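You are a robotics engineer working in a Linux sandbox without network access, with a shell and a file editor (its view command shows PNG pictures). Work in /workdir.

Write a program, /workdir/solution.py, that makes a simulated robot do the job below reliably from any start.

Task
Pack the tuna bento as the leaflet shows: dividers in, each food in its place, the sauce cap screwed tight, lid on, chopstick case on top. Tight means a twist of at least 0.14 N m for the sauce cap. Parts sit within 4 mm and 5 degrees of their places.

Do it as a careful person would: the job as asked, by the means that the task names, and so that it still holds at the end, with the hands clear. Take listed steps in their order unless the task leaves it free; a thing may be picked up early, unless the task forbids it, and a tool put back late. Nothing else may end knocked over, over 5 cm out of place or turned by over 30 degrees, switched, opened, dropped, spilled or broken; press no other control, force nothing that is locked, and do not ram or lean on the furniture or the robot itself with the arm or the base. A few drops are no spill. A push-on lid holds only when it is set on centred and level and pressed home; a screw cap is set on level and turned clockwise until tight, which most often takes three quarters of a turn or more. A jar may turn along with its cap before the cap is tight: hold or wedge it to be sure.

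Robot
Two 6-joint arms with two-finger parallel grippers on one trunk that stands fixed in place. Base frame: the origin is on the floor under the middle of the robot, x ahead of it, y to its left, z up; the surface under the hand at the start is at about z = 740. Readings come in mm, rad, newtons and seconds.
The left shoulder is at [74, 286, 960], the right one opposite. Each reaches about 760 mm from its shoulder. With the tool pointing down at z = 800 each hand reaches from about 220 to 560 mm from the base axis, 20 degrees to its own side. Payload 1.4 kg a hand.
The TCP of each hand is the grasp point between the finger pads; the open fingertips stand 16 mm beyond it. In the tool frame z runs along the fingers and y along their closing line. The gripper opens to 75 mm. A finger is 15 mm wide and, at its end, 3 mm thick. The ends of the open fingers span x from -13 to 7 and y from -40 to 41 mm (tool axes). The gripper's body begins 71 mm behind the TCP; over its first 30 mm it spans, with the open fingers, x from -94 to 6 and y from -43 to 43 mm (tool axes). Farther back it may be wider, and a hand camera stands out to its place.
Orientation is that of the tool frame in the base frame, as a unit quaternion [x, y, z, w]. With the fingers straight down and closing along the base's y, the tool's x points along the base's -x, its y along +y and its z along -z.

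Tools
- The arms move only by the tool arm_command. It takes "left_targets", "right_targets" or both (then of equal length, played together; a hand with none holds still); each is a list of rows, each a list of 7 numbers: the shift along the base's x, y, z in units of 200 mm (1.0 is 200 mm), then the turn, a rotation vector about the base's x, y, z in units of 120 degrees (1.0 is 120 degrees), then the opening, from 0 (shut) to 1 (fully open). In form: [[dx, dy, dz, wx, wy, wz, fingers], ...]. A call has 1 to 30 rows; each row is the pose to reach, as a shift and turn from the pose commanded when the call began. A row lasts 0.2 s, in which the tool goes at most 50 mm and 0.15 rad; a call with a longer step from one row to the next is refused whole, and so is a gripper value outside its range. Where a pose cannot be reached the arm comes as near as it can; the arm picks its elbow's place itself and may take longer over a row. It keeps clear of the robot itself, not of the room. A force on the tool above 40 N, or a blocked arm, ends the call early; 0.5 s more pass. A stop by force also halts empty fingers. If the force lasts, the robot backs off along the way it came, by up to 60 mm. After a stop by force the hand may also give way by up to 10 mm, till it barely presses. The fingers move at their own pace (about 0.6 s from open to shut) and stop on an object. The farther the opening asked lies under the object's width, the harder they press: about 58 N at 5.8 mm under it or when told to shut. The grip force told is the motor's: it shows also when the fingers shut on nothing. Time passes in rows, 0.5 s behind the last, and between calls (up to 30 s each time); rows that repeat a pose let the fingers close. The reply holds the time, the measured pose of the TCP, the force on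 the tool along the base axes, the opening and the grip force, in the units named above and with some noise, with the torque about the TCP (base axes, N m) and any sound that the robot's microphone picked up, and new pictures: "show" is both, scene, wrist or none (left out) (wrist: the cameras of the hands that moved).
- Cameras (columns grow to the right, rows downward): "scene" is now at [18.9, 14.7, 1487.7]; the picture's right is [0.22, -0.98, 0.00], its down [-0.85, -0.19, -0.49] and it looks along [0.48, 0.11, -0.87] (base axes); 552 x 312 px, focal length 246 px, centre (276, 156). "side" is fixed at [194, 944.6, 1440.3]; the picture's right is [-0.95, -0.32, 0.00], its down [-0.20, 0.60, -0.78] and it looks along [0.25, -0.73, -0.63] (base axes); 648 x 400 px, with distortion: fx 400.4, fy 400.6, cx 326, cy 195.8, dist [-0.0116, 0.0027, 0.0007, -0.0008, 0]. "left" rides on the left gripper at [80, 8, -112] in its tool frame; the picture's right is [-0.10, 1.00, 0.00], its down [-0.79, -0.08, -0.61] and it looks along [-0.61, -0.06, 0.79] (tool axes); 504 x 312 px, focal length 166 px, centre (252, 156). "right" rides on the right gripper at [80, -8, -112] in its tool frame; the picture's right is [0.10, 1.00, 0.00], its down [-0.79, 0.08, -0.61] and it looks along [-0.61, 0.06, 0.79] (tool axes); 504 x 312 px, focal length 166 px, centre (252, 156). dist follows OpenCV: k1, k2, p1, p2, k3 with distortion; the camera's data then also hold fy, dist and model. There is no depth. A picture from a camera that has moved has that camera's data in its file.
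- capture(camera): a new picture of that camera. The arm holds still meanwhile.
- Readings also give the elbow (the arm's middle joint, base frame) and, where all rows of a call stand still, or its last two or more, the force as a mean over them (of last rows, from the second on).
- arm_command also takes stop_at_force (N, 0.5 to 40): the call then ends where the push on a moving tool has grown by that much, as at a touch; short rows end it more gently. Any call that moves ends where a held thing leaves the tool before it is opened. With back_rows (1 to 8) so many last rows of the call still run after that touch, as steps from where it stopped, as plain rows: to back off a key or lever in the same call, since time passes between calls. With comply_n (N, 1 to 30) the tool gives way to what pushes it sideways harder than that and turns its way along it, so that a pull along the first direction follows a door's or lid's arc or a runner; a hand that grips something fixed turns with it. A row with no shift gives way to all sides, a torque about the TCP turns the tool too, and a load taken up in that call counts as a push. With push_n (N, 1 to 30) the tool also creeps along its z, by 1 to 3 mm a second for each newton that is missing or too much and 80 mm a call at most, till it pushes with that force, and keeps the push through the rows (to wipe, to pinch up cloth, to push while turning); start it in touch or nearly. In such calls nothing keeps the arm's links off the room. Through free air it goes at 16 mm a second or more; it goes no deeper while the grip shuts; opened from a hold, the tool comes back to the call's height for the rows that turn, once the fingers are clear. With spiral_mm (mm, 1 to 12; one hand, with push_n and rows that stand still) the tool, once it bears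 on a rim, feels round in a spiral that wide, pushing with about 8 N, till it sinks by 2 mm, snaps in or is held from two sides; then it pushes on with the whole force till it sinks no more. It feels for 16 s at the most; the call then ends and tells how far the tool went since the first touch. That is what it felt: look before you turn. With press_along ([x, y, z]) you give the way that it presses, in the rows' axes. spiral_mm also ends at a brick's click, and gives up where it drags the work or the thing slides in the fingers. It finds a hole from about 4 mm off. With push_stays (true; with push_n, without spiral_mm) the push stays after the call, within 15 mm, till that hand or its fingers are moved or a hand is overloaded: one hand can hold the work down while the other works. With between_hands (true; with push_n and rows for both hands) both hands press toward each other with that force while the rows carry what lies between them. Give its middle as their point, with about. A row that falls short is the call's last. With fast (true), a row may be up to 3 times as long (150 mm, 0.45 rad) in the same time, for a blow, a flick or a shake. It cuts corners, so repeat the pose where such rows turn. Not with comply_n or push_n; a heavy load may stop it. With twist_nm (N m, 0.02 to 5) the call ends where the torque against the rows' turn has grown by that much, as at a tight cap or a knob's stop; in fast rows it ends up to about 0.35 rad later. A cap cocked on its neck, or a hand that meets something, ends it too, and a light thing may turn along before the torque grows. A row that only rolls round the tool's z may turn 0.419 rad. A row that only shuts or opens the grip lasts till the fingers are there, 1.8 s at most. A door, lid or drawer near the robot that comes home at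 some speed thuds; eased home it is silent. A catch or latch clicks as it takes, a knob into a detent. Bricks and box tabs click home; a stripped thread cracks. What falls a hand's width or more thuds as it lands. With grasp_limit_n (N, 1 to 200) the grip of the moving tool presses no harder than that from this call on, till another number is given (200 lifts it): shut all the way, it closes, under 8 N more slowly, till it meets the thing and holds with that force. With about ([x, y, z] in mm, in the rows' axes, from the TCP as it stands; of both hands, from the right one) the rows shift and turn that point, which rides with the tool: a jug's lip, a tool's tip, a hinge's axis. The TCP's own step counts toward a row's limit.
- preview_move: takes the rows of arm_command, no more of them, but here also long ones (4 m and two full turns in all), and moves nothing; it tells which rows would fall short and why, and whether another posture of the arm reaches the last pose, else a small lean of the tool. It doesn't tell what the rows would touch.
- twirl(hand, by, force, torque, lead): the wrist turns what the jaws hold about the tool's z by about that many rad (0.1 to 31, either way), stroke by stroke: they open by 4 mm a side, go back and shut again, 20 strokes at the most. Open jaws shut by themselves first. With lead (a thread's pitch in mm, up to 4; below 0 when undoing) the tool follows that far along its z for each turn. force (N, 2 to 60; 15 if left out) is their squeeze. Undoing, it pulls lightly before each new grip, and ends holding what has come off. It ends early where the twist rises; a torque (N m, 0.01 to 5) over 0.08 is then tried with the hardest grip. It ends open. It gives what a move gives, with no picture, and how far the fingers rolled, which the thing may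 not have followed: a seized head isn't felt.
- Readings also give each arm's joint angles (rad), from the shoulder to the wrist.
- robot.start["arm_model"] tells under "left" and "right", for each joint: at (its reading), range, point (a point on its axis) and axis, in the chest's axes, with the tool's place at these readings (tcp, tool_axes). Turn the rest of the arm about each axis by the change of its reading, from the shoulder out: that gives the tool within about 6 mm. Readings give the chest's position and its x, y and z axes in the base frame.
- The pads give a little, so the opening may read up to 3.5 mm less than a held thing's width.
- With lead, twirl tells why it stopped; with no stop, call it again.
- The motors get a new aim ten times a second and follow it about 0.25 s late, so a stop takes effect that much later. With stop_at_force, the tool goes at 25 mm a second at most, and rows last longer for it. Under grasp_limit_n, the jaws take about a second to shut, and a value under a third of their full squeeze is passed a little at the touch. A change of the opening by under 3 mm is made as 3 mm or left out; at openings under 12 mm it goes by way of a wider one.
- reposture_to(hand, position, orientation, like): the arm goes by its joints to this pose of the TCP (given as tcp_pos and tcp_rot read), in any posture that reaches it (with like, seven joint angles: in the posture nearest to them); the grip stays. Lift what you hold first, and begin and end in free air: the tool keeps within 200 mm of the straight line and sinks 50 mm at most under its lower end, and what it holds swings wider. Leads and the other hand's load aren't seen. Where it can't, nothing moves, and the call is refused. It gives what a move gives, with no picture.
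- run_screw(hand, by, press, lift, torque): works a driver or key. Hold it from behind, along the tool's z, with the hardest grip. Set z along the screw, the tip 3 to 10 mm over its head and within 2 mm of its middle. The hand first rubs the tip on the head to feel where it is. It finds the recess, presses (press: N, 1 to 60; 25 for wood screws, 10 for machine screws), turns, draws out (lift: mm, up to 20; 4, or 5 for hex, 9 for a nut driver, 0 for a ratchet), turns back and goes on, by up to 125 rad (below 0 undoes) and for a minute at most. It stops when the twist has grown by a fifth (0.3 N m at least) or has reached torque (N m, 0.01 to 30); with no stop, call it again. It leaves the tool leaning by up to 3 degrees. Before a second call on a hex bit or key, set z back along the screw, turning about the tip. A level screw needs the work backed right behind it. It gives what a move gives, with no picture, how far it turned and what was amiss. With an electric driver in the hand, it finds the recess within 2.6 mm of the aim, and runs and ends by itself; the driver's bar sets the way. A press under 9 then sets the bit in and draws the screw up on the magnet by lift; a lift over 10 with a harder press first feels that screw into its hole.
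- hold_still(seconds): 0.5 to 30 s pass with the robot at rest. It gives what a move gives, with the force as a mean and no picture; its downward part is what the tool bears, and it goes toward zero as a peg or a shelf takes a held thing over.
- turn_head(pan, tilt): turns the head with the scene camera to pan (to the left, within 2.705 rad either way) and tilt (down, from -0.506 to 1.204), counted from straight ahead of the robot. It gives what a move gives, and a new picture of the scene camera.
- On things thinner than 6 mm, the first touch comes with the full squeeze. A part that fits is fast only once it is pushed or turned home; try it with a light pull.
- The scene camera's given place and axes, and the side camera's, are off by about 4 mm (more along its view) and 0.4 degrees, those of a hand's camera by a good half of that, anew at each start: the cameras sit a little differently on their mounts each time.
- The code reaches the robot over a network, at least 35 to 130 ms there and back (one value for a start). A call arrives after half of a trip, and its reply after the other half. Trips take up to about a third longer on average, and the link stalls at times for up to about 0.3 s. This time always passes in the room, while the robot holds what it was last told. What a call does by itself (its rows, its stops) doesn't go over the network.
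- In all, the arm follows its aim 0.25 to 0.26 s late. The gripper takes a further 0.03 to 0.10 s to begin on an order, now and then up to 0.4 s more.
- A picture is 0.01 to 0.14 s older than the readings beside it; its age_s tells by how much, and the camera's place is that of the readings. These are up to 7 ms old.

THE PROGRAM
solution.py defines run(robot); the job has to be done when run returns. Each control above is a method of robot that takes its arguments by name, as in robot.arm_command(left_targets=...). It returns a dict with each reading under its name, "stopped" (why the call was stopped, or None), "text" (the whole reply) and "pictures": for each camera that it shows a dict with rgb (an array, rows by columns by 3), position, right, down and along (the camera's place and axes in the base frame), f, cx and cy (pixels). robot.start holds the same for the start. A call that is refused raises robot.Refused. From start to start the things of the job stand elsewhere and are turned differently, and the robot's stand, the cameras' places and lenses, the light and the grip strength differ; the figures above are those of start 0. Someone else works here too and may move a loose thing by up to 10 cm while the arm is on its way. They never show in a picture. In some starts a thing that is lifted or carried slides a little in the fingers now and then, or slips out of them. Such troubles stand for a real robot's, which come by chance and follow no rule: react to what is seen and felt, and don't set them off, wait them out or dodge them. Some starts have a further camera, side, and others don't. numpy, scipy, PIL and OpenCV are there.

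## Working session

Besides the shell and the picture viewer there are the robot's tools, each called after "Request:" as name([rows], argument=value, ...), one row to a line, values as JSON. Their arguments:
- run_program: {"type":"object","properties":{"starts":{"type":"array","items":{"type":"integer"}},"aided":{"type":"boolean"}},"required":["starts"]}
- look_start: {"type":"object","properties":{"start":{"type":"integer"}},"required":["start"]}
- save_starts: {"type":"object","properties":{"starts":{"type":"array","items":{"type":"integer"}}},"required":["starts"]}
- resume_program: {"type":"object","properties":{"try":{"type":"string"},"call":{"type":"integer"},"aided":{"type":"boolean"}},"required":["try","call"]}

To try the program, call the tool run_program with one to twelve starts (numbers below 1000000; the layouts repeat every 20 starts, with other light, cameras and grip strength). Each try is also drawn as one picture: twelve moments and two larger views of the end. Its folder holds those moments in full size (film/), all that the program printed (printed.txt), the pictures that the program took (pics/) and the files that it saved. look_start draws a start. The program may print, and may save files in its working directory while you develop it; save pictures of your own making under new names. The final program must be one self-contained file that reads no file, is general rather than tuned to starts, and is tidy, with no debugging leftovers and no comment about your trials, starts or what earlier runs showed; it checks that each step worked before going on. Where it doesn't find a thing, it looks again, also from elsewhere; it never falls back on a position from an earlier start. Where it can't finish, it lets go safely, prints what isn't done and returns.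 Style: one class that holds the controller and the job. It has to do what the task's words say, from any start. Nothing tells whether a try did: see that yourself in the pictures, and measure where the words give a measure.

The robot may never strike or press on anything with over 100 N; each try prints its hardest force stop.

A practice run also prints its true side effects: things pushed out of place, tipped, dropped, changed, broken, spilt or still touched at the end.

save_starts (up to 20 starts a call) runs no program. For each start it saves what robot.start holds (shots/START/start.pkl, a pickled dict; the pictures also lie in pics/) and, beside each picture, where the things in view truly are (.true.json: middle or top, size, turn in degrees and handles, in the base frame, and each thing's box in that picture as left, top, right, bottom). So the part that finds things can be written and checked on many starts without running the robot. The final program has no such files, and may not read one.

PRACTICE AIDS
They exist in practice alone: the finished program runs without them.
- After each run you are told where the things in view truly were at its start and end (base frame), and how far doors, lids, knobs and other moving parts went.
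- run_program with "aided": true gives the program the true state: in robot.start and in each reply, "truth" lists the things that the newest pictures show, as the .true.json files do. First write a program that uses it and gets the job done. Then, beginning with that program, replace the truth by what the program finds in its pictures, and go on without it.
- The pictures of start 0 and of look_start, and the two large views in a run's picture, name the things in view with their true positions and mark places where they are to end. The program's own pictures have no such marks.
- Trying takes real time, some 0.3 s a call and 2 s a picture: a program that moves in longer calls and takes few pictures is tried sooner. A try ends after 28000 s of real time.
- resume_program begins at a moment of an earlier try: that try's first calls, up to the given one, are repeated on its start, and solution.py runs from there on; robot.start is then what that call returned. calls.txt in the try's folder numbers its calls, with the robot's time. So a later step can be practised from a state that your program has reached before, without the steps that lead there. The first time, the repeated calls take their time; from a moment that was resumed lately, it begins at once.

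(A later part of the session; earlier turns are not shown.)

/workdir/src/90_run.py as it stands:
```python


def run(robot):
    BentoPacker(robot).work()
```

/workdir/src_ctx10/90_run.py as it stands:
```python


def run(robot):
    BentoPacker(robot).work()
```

```bash
cd /workdir && ls && wc -l src/* harness.py && cat build.sh
```

```text
__pycache__
build.sh
ctl.py
dev.py
exp
geo.py
harness.py
kin.py
lg.sh
lib.py
mk.sh
mock.py
mont.py
pics
runs
sb.sh
shots
solution.py
src
src_ctx10
src_ctx4
src_ctx5
src_ctx6
src_ctx7
src_ctx8
src_ctx9
start0
summ.py
tmp
up.py
    75 src/00_head.py
   101 src/05_arm.py
   159 src/10_shapes.py
   257 src/15_vision.py
    55 src/16_room.py
    67 src/17_match.py
    82 src/18_grips.py
   169 src/20_class.py
   169 src/25_track.py
   241 src/27_find.py
   137 src/30_plan.py
   348 src/35_hands.py
   468 src/40_job.py
     4 src/90_run.py
   117 harness.py
  2449 total
#!/bin/bash
# ./build.sh            -> final solution.py ; ./build.sh exp/NAME.py -> solution.py with dev harness
cd /workdir; cat src/[0-8]*.py > lib.py
if [ -z "$1" ]; then cat lib.py src/90_run.py > solution.py
elif [ "$1" != lib ]; then (echo "import os; os.environ['OMP_NUM_THREADS']=os.environ['OPENBLAS_NUM_THREADS']='1'"; cat lib.py harness.py "$1") > solution.py; fi
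```

```bash
cd /workdir && cat src/40_job.py
```

```text
    # ------------------------------------------------------------ putting things in their places

    def sits(self, thing):
        return thing.seated and not thing.doubtful

    def misfit(self, thing):
        """How far a thing in the box is from its place: sideways, in height, and by tilt or turn in degrees."""
        off = inv(thing.place) @ thing.pose
        turned = abs(wrap(yaw_of(off), thing.shape.period)) if thing.shape.period else 0
        return np.array([norm(off[:2, 3]), abs(off[2, 3]), max(tilt_of(off), turned) / DEG])

    def overhead(self, thing):
        """The tool's pose that has the camera straight over the thing and shows most of the box beside the fingers."""
        heading, pitch, height = grid(np.arange(24) * np.pi / 12, [0.15, 0.35], [222, 250])
        tools = (shift(*self.where(thing)[:2, 3], BOARD_Z + height + 20 * (thing is self.case)) @ turn(2, heading) @ turn(1, pitch) @ FLIP
                 @ shift(*-CAMERA_MOUNT['left'][:3, 3]))
        rim = carry(self.where(self.box), corner_points(self.box.shape, 20))
        shows = in_sight('left', tools, rim[rim[:, 2] > BOARD_Z + 30]).mean(1)
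        way = abs(self.rough_joints('left', tools) - self.arms['left'].q) @ [1, 1, 1, 1, 1, 0.3]
        costs = self.awkwardness('left', tools) + 0.4 * way - 3 * shows
        return tools[np.argmin(costs + (15 - self.clearance(tools, self.bulk('left', 75))).clip(0))]

    def inspect(self, things):
        """Looks straight down on each of these things in the box, and judges whether it is in its place.

        One that was found there before is judged a little more mildly.
        """
        for thing in things:
            self.reach('left', self.overhead(thing), 75)
            view = self.look('left', [self.box])
            flat = self.where(self.box) @ shift(*thing.pose[:2, 3], thing.place[2, 3]) @ turn(2, yaw_of(thing.pose))
            seen, contrast = centre_on(view, thing.shape, inv(self.camera(view)) @ flat)
            if contrast > 0.115 and thing.kind not in ('pot', 'case'):
                self.assume(thing, self.camera(view) @ seen, self.spread(thing, flat, 0.4, 0.3, 0.005, 0.012), 'box')
            else:
                self.loosen(thing, 2, 5 if thing is self.case else 0.3, 0.01, 1.5 / thing.shape.half.max())
                thing.doubtful = thing.tumbled = not self.confirm(view, thing)
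            limits = [6, 3, 6] if thing.kind == 'pot' else [3.3, 4, 3.9] if thing.seated else [2.8, 4, 3.2]
            thing.seated = (self.misfit(thing) < limits).all()

    def leeway(self, thing, goal, reach, heights):
        """The goal, shifted along the box by up to this much to where the thing has most room on its way down."""
        steps = np.linspace(-reach, reach, 17)
        poses = self.where(self.box) @ shift(steps, 0, np.array(heights)[:, None]) @ goal
        room = distances(carry(poses, corner_points(thing.shape)), self.solids([thing], floor=False)).min((0, 2))
        return shift(steps[np.argmax(np.minimum(room, 9) - 0.1 * abs(steps))]) @ goal

    def come_over(self, thing, goal, up, tolerance=FINE):
        """Brings the load to this height over its goal in the box, and aims it there."""
        self.reach('left', self.over('left', goal, 'box', max(up + 10, 62)))
        view = self.look_at_load('left', [self.box])
        self.look_round(view, (self.where(self.box) @ goal)[:3, 3], [thing])
        self.approach('left', self.over('left', goal, 'box', up))
        self.aim('left', lambda: self.over('left', goal, 'box', up), [self.box, thing], tolerance)

    def lay_in(self, thing, goal):
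        """Sets a food, a cup or the pot on the floor of the box.  One that touches down early has slid in the fingers."""
        self.come_over(thing, self.leeway(thing, goal, 8, [8, 25, 42]), 40, FINE * [1, 1, 2, 1.5, 1.5, 1])
        self.approach('left', self.over('left', self.leeway(thing, goal, 8, [8, 25]), 'box', 9), 35)
        goal = self.leeway(thing, goal, 0.8, [8])
        self.look('left', others=[self.box])
        height = lambda: (self.where(thing) - self.where(self.box) @ goal)[2, 3]
        if height() < 14:
            self.approach('left', self.over('left', goal, 'box', 2.5), 20)
        if height() > 12:
            thing.pose = inv(self.tool('left')) @ shift(z=-9) @ self.where(thing)
            self.withdraw('left')
            self.stand(thing)
            raise RuntimeError(f'the {thing.kind} does not get down to its place')
        up = height() if height() > 6 else 2.5
        self.aim('left', lambda: self.over('left', goal, 'box', up), [self.box], FINE * [0.9, 0.9, 1.5, 1.3, 1.3, 1])
        self.release('left', goal, 'box', 2)
        self.inspect([thing] + [other for other in self.packed if other.shape.small and self.sits(other)
                                and norm((other.place - thing.place)[:2, 3]) < 45])

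    def offsets(self, thing, goal):
        """How far each corner of the load is from where it would be at the goal, along the goal's axes."""
        self.look_at_load('left', [self.box])
        corners = corner_points(thing.shape)
        return carry(inv(self.where(self.box) @ goal) @ self.where(thing), corners) - corners

    def work_in(self, divider, goal, up):
        """Lowers the divider to this height over its goal; if it catches on a rib, wiggles both ends under a light push."""
        self.approach('left', self.over('left', goal, 'box', up), 25)
        for width in (4, 6, 8, None):
            top = self.offsets(divider, goal)[:, 2].max()
            if top < max(up, 0) + 5:
                return
            if width is None:
                raise RuntimeError(f'the {divider.kind} does not go in')
            along, one, other = width * np.sin(np.outer([2, 1, 1.5], np.linspace(0, 4 * np.pi, 37)))
            poses = goal @ shift(along / 3, (one + other) / 2) @ turn(2, (one - other) / (2 * divider.shape.half[0]))
            self.follow('left', self.joints_for('left', self.over('left', poses, 'box', top - 11)))
            self.loosen(self.box, 1.5, 0, 0, 0.015)
            self.approach('left', self.over('left', goal, 'box', up), 25)

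    def slot_in(self, divider, goal):
        if self.obscure(divider, 'left'):
            self.reach('left', self.arms['left'].lifted)
            self.look_at_load('left')
        self.come_over(divider, goal, 52)
        self.approach('left', self.over('left', goal, 'box', 38), 25)
        self.aim('left', lambda: self.over('left', goal, 'box', 38), [self.box], FINE * [0.8, 0.6, 1, 1, 0.6, 0.4])
        for up in (24, 8, -6):
            self.work_in(divider, goal, up)
        self.approach('left', self.over('left', goal, 'box', 0), 25)
        if abs(self.offsets(divider, goal)[:, 1]).max() > 4.5:
            raise RuntimeError(f'the {divider.kind} stands beside its slot')
        self.release('left', goal, 'box', 1)
        self.assume(divider, self.where(self.box) @ goal, np.diag(FINE**2) / 4, 'box')
        divider.seated = True
        if all(each.seated for each in self.dividers):
            self.box.kind, self.box.shape = 'divided box', SHAPES['divided box']

    def press_on(self, lid, goal):
        """The lid hides the rim and fits closely: one corner is hooked in first and draws the box into line."""
        corner, hinge = np.array([118.6, 83.1, -5]), unit(np.array([-118.6, 83.1, 0]))

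        def hooked(tilt, along, up):
            pose = goal @ shift(*corner + [along, along, 0]) @ twist(np.r_[0, 0, 0, tilt * hinge]) @ shift(*-corner)
            return self.over('left', pose, 'box', up)

        self.reach('left', self.over('left', goal @ shift(-80 * np.sign(lid.pose[0, 0])), 'box', 62))
        self.look_at_load('left', [self.box])
        self.come_over(lid, goal, 55, FINE * 2)
        self.approach('left', hooked(0.07, -3, 14))
        self.settle('left', hooked(0.07, -3, 14), FINE * [0.8, 0.8, 1, 0.5, 0.4, 0.4])
        for step in ((0.07, -3, -1), (0.07, 4, -1), (0, 4, -2), (0, 0, -6)):
            self.approach('left', hooked(*step), 15)
        self.play('left', [self.arms['left'].command] * 25, push_n=28, press_along=[0, 0, -1])
        self.regain_command('left')
        if (inv(self.where(self.box) @ goal) @ self.where(lid))[2, 3] > 2.5:
            raise RuntimeError('the lid does not go home')
        self.release('left', goal, 'box', 1)
        for thing in self.things:
            if thing.holder == 'box':
                thing.pose, thing.holder = None, None
        self.box.kind, self.box.shape, self.packed = 'closed box', SHAPES['closed box'], []
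        self.loosen(self.box, 3, 0, 0, 0.02)
        self.look('left', [self.box])

    def lay_on(self, case, goal):
        """One long edge of the case goes in between the rails first, and leans on one of them while the rest follows."""
        def rolled(angle, aside, up):
            pose = goal @ shift(0, side * (11 + aside), -9) @ turn(0, -side * angle) @ shift(0, -side * 11, 9)
            return self.over('left', pose, 'box', up)

        side = np.sign((inv(self.where(self.box) @ goal) @ [60, 300, 960, 1])[1])
        self.come_over(case, goal, 26, FINE * 2)
        self.approach('left', rolled(0.25, -3.5, 17), 30)
        self.aim('left', lambda: rolled(0.25, -3.5, 17), [self.box], FINE * [1, 1.2, 1.2, 1.5, 0.7, 0.7], 2)
        for step in ((0.25, -3.5, 6.5), (0.25, 3, 6.5), (0, 3, 5), (0, 0, 1)):
            self.approach('left', rolled(*step), 15)
        self.release('left', goal, 'box', 1.5)
        self.inspect([case])

    # ------------------------------------------------------------ the sauce cap

    def stroke(self, goal):
        """The cap's poses, clockwise, through the longest turn that the wrist can make at this goal."""
        goals = shift(*goal[:3, 3]) @ turn(2, np.arange(0, 2 * np.pi, 0.1))
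        tools = self.over('left', goals, 'box', 0)
        easy = self.awkwardness('left', tools) < 1.2
        return goals[easy][np.argsort(-inverse('left', tools[easy])[:, 5])]

    def screw_on(self, cap, goal):
        """Turns the cap down on its thread, pressing so that the pot doesn't turn along too soon."""
        arm, turned = self.arms['left'], 0
        self.come_over(cap, self.stroke(goal)[0], 20)
        arc = self.stroke(shift(z=19.3) @ self.pot.pose)
        self.aim('left', lambda: self.over('left', arc[0], 'box', 5), [self.box, cap])
        while True:
            press = -30 if turned else -15
            self.approach('left', self.over('left', arc[0], 'box', press), 40)
            self.follow('left', self.joints_for('left', self.over('left', arc, 'box', press)))
            self.approach('left', self.over('left', arc[-1], 'box', -3))
            turned += 0.1 * len(arc)
            if turned > 8.5:
                break
            self.look_at_load('left', [self.box])
            x, y, z = (inv(self.where(self.box)) @ self.where(cap))[:3, 3]
            if z > arc[0, 2, 3] - 0.6 and turned < 4.5:
                self.loosen(self.pot, 2)
                raise RuntimeError('the cap does not sit down on the neck')
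            arc = self.stroke(shift(x, y, arc[0, 2, 3]))
            hold, arm.hold = arm.hold, 0
            self.fingers('left', 49)
            self.follow('left', self.joints_for('left', self.over('left', arc[::-1], 'box', 14)))
            self.approach('left', self.over('left', arc[0], 'box', -2))
            self.settle('left', self.over('left', arc[0], 'box', -2), FINE * [1, 1, 1.5, 1, 1, 5])
            arm.hold = hold
            self.fingers('left', 0)
        self.release('left', shift(z=-4) @ arc[-1], 'box', 2)

    def reshape_pot(self, kind):
        """The pot counts as one thing with its cap while that is on it."""
        pot = self.pot
        rise = shift(z=SHAPES[kind].half[2] - pot.shape.half[2])
        pot.kind, pot.shape, pot.pose, pot.place = kind, SHAPES[kind], pot.pose @ rise, pot.place @ rise

    def close_pot(self):
        """Fetches the cap and turns it onto the pot's thread."""
        cap, pot = self.cap, self.pot
        cap.place = shift(z=19.3) @ pot.pose
        if self.fetch(cap) is not None:
            self.screw_on(cap, cap.place)
            self.look('left', [self.box, cap])
            pose, cap.pose, cap.holder = self.where(cap), None, None
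            self.reshape_pot('closed pot')
            pose = shift(*pose[:2, 3], self.where(pot)[2, 3])
            self.assume(pot, pose, self.spread(pot, pose, 1, 1, 0.02, 0), 'box')

    def cap_came_off(self):
        cap, pot = self.cap, self.pot
        self.assume(cap, self.where(pot) @ shift(z=12), self.cov[np.ix_(pot.rows, pot.rows)], 'left')
        self.reshape_pot('pot')
        self.assume(pot, self.where(self.box) @ pot.place, np.diag(FINE**2), 'box')
        pot.doubtful = True
        raise RuntimeError('the cap had not caught the thread')

    def seal_pot(self):
        """One step towards having the pot in its place with the cap tight; True once it is so."""
        if self.pot.kind == 'closed pot' and not self.tight:
            self.tight = self.tighten()
        elif self.fill() and not self.tight:
            self.close_pot()
        return self.tight and all(map(self.sits, self.packed))

    def tighten(self):
        """Lifts the pot by its cap; the right hand holds it while the left one twists.  True once the cap is tight."""
        pot, showing = self.pot, forward('left', SHOWING)
        if self.fetch(pot) is None:
            return False
        self.reach('left', showing)
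        self.look_at_load('left')
        axis = shift(z=-7) @ twist(np.r_[0, 0, 0, untwist(inv(pot.pose))[3:]])
        body = self.where(pot) @ axis
        grip = lambda back: self.where(pot) @ axis @ turn(2, -0.9) @ turn(1, -np.pi / 2) @ shift(2.5, 0, -8 - back)
        turned = lambda angle: body @ turn(2, angle) @ inv(axis) @ inv(pot.pose)
        self.approach('left', turned(-0.8))
        self.travel('right', self.joints_for('right', grip(130)), 62)
        try:
            for back in (60, 30, 0):
                self.approach('right', grip(back))
                self.aim('right', lambda: grip(back), [pot], FINE * (1.3 + back / 30), 2)
            return self.twist_tight(turned)
        finally:
            self.fingers('right', 62)
            self.slide('right', self.tool('right') @ shift(z=-130), 90)

    def twist_tight(self, turned):
        stops = 0
        for _ in range(14):
            width = self.fingers('right', 0, grasp_limit_n=30)
            if width < 5:
                self.cap_came_off()
            if not 30 < width < 37.5:
                raise RuntimeError('the right hand does not find the pot under the cap')
            start = untwist(inv(turned(0)) @ self.tool('left'))[5]
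            path = self.joints_for('left', turned(np.arange(start + 0.02, 0.1, 0.02)[:28]))
            stopped = not self.follow('left', path, twist_nm=TIGHT)
            now = untwist(inv(turned(0)) @ self.tool('left'))[5]
            stops = stops + 1 if stopped and (not stops or now - start < 0.2) else int(stopped)
            if stops == 2:
                return True
            if now > -0.3:
                self.fingers('right', 50)
                self.approach('left', turned(-0.8))
        return False

    # ------------------------------------------------------------ getting things within reach

    def stand(self, thing):
        """Moves a small thing to the board near the left hand: upright if that can be done, else half way there or
        as it lies.  Returns whether a hand could take it."""
        upward = lambda: resting_frame(thing.shape, self.where(thing))[:3, 2]
        aims = [(np.eye(3)[2], False, 0)] + [(np.eye(3)[0], False, 0)] * bool(upward()[2] < -0.5)
        best, bound = None, 22
        for up, rough, extra in aims + [(upward(), True, 1 if upward()[2] > 0.5 else 6)]:
            goals = self.stands(thing, up)
            for hand in SIDE if bound > 4 or not rough else ():
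                way = self.plan(hand, thing, goals, rough, bound - extra)
                if way is not None:
                    best, bound = (way, up), way.cost + extra
        if best is not None:
            way, up = best
            self.pick(thing, way)
            ways = [self.plan(way.hand, thing, self.stands(thing, each)) for each in (up, upward())]
            self.set_down(way.hand, (ways[0] or ways[1] or way).goal)
        return best is not None

    def stage(self, thing):
        """Brings a small thing within easy reach, or else a neighbour that is in the hand's way."""
        apart = lambda other: norm((self.where(other) - self.where(thing))[:3, 3])
        loose = [other for other in self.known([thing]) if other.shape.small and not other.seated and apart(other) < 80]
        if not any(self.stand(each) for each in [thing] + sorted(loose, key=apart)):
            thing.doubtful = thing.holder not in SIDE
            raise RuntimeError(f'no hand can take the {thing.kind}')

    def unload(self, hand):
        """Puts down what the hand holds: a small thing on the board, a large one where it was taken."""
        thing = self.held(hand)
        if thing is not None and not (thing.shape.small and self.stand(thing)):
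            self.set_down(hand, thing.origin)

    def shove(self, thing, poses, costs):
        """Carries a large thing to one of these poses."""
        def goals(_):
            return np.r_[poses, poses @ turn(2, np.pi)], np.r_[costs, costs]

        way = self.plan('left', thing, goals, True)
        if way is None:
            thing.doubtful = thing.holder not in SIDE
            raise RuntimeError(f'the {thing.kind} cannot be moved')
        self.pick(thing, way)
        self.set_down('left', (self.plan('left', thing, goals) or way).goal)

    def place_box(self):
        """One step towards having the box where the left hand reaches all of it; True once it is there."""
        self.unload('left')
        self.clear_doubts([self.box, self.lid, self.case])
        poses = self.flat_poses(self.box, np.arange(-150, 360, 15))
        poses = np.r_[[self.where(self.box)], poses[norm(poses[:, :2, 3] - [60, 300], axis=1) < 490]]
        points, movable = self.footprint(self.box, poses), [self.lid, self.case]
        room = distances(points, self.solids([self.box] + movable, floor=False)).min(1)
        in_way = np.array([distances(points, [(self.where(thing), thing.shape.half, 0)]).min(1) < 10 for thing in movable])
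        costs = self.box_costs(poses) + (self.beyond_board(points).max(1) + 5).clip(0) / 12
        costs[0], in_way[:, 0] = costs[0] - 1.2, False
        costs[1:] += (np.where(room > 22, (35 - room).clip(0) / 15, np.inf) + [1.0, 0.6] @ in_way)[1:]
        options = []
        for k in np.argsort(costs)[:25]:
            if all(costs[k] < option[0] for option in options):
                extra, taken = self.clearing(poses[k], [thing for thing, hit in zip(movable, in_way[:, k]) if hit])
                options.append((costs[k] + 0.4 * extra, k, taken))
        _, best, taken = min(options, key=lambda option: option[0])
        if len(taken) > 1:
            thing, _ = taken.pop(1)
            self.shove(thing, *self.sidings(thing, taken))
        elif best:
            good = (costs < costs[best] + 0.5) & ~in_way.any(0) & (np.arange(len(poses)) > 0)
            self.shove(self.box, poses[good], 3 * (costs[good] - costs[best]))
        return not best

    def face_fan(self):
        """Turns the box's frame so that its front is the wall with the gold fan."""
        x, z = grid(np.r_[-12:13:4, -60:-39:4, 40:61:4], np.arange(-2, 11, 3))
        towards = np.sign((inv(self.box.pose) @ [60, 300, 0, 1])[1])
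        points = carry(self.box.pose, np.c_[x, np.full(len(x), 88.5 * towards), z])
        tools, shows = self.outlooks('left', points, (810, 930), 30000)
        eyes = (tools @ CAMERA_MOUNT['left'])[:, :3, 3]
        rays = eyes - points.mean(0)
        worth = shows.all(1) * towards * (rays @ self.box.pose[:3, 1]) / norm(rays, axis=1)**2
        for k in np.argsort(-worth)[:min(60, (worth > 0).sum())]:
            clear = self.clearance(tools[k], self.bulk('left', 75)) > 20
            if clear and not hidden(eyes[k], points, self.blocks(without=[self.box])).any():
                self.reach('left', tools[k], 75)
                view = self.look('left', [self.box])
                pixels = project(view, carry(inv(self.camera(view)), points))
                if look_up(view, pixels)[1].mean() > 0.9:
                    gold = cv2.remap(view.colour, *pixels.T[:, None].astype(np.float32), cv2.INTER_LINEAR)[0, :, 1]
                    fan = np.median(gold[abs(x) < 20]) - np.median(gold[abs(x) > 20]) > 25
                    self.front = turn(2, np.pi * (fan == (towards > 0)))
                    return True
        return False

    # ------------------------------------------------------------ the job

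    def clear_doubts(self, needed):
        for thing in needed:
            self.locate(thing)
        for thing in self.known():
            if thing.doubtful:
                with suppress(RuntimeError):
                    self.locate(thing, far=False)

    def fetch(self, thing):
        """Takes the thing with the left hand, fit for its place; or else brings it nearer and returns None."""
        for hand in SIDE:
            if self.held(hand) is not thing:
                self.unload(hand)
        self.clear_doubts([self.box, thing])
        way = self.plan('left', thing, self.seats(thing), not thing.shape.small, 5 if thing.shape.small else np.inf)
        if way is not None and not thing.ambiguous:
            self.pick(thing, way)
            return inv(self.where(self.box)) @ (self.plan('left', thing, self.seats(thing)) or way).goal
        if thing.shape.small:
            return self.stage(thing)
        return self.shove(thing, *self.sidings(thing, []))

    def fill(self):
        """One step for the first of the things packed so far that isn't in its place; True once they all are."""
        self.clear_doubts([self.box] + self.packed)
        thing = next((thing for thing in self.packed if not self.sits(thing)), None)
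        if thing and thing.holder == 'box' and not thing.ambiguous and (self.misfit(thing) < [7, 4, 10]).all():
            self.unload('left')
            self.inspect([thing])
        goal = self.fetch(thing) if thing and not self.sits(thing) else None
        if goal is not None:
            fit = {'long divider': self.slot_in, 'short divider': self.slot_in, 'lid': self.press_on, 'case': self.lay_on}
            fit.get(thing.kind, self.lay_in)(thing, goal)
        return all(map(self.sits, self.packed))

    def attempt(self, name, step, *arguments):
        """Repeats a step until it reports success, backing off after each setback."""
        for _ in range(20):
            try:
                if step(*arguments):
                    return
            except RuntimeError as setback:
                print(f'{name}: {setback}')
                self.back_off()
        raise RuntimeError(f'{name} did not succeed')

    def back_off(self):
        for hand in SIDE:
            if self.tool(hand)[2, 3] < BOARD_Z + 85:
                with suppress(RuntimeError):
                    self.withdraw(hand)

    def pack(self, kind):
        """Puts all things of a kind in their places, the nearest first."""
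        for x, y, yaw in PLACES[kind]:
            free = [thing for thing in self.things if thing.kind == kind and thing.place is None]
            thing = max(free, key=lambda thing: -1e3 if thing.pose is None else self.where(thing)[1, 3] - self.where(thing)[0, 3])
            z = LID_Z if thing is self.lid else self.box_level() - BOARD_Z - 27.5 + thing.shape.half[2]
            thing.place = self.front @ shift(x, y, z) @ turn(2, yaw * DEG)
            self.packed.append(thing)
            self.attempt(f'placing the {kind}', self.fill)

    def check_over(self):
        self.inspect([thing for thing in self.packed if thing.shape.small and self.sits(thing)])
        return self.fill()

    def steps(self):
        """The leaflet's steps, each with what it achieves."""
        def packing(*kinds):
            return lambda: [self.pack(kind) for kind in kinds]

        return [('finding the things', self.survey),
                ('setting the box ready', lambda: self.attempt('moving the box', self.place_box)),
                ('fitting the dividers', packing('long divider', 'short divider')),
                ('finding the front of the box', lambda: self.attempt('looking for the fan', self.face_fan)),
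                ('filling the back row', packing('tuna', 'omelette', 'rice ball')),
                ('filling the front row', packing('ginger cup', 'bean cup', 'roll', 'pot')),
                ('screwing the cap tight', lambda: self.attempt('sealing the pot', self.seal_pot)),
                ('checking the filling', lambda: self.attempt('checking the filling', self.check_over)),
                ('pressing the lid on', packing('lid')),
                ('laying the chopstick case on top', packing('case'))]

    def clear_hands(self):
        """Puts down whatever is held and takes both hands away from the work."""
        for hand in SIDE:
            with suppress(RuntimeError, self.robot.Refused):
                self.unload(hand)
            with suppress(RuntimeError, self.robot.Refused):
                self.back_off()
                self.travel(hand, PARKED[hand], 75)

    def work(self):
        steps = self.steps()
        try:
            while steps:
                steps[0][1]()
                steps.pop(0)
            print('The bento is packed.')
        except Exception as trouble:
            print(f'Giving up: {trouble}. Not done: ' + '; '.join(name for name, _ in steps) + '.')
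        self.clear_hands()
```

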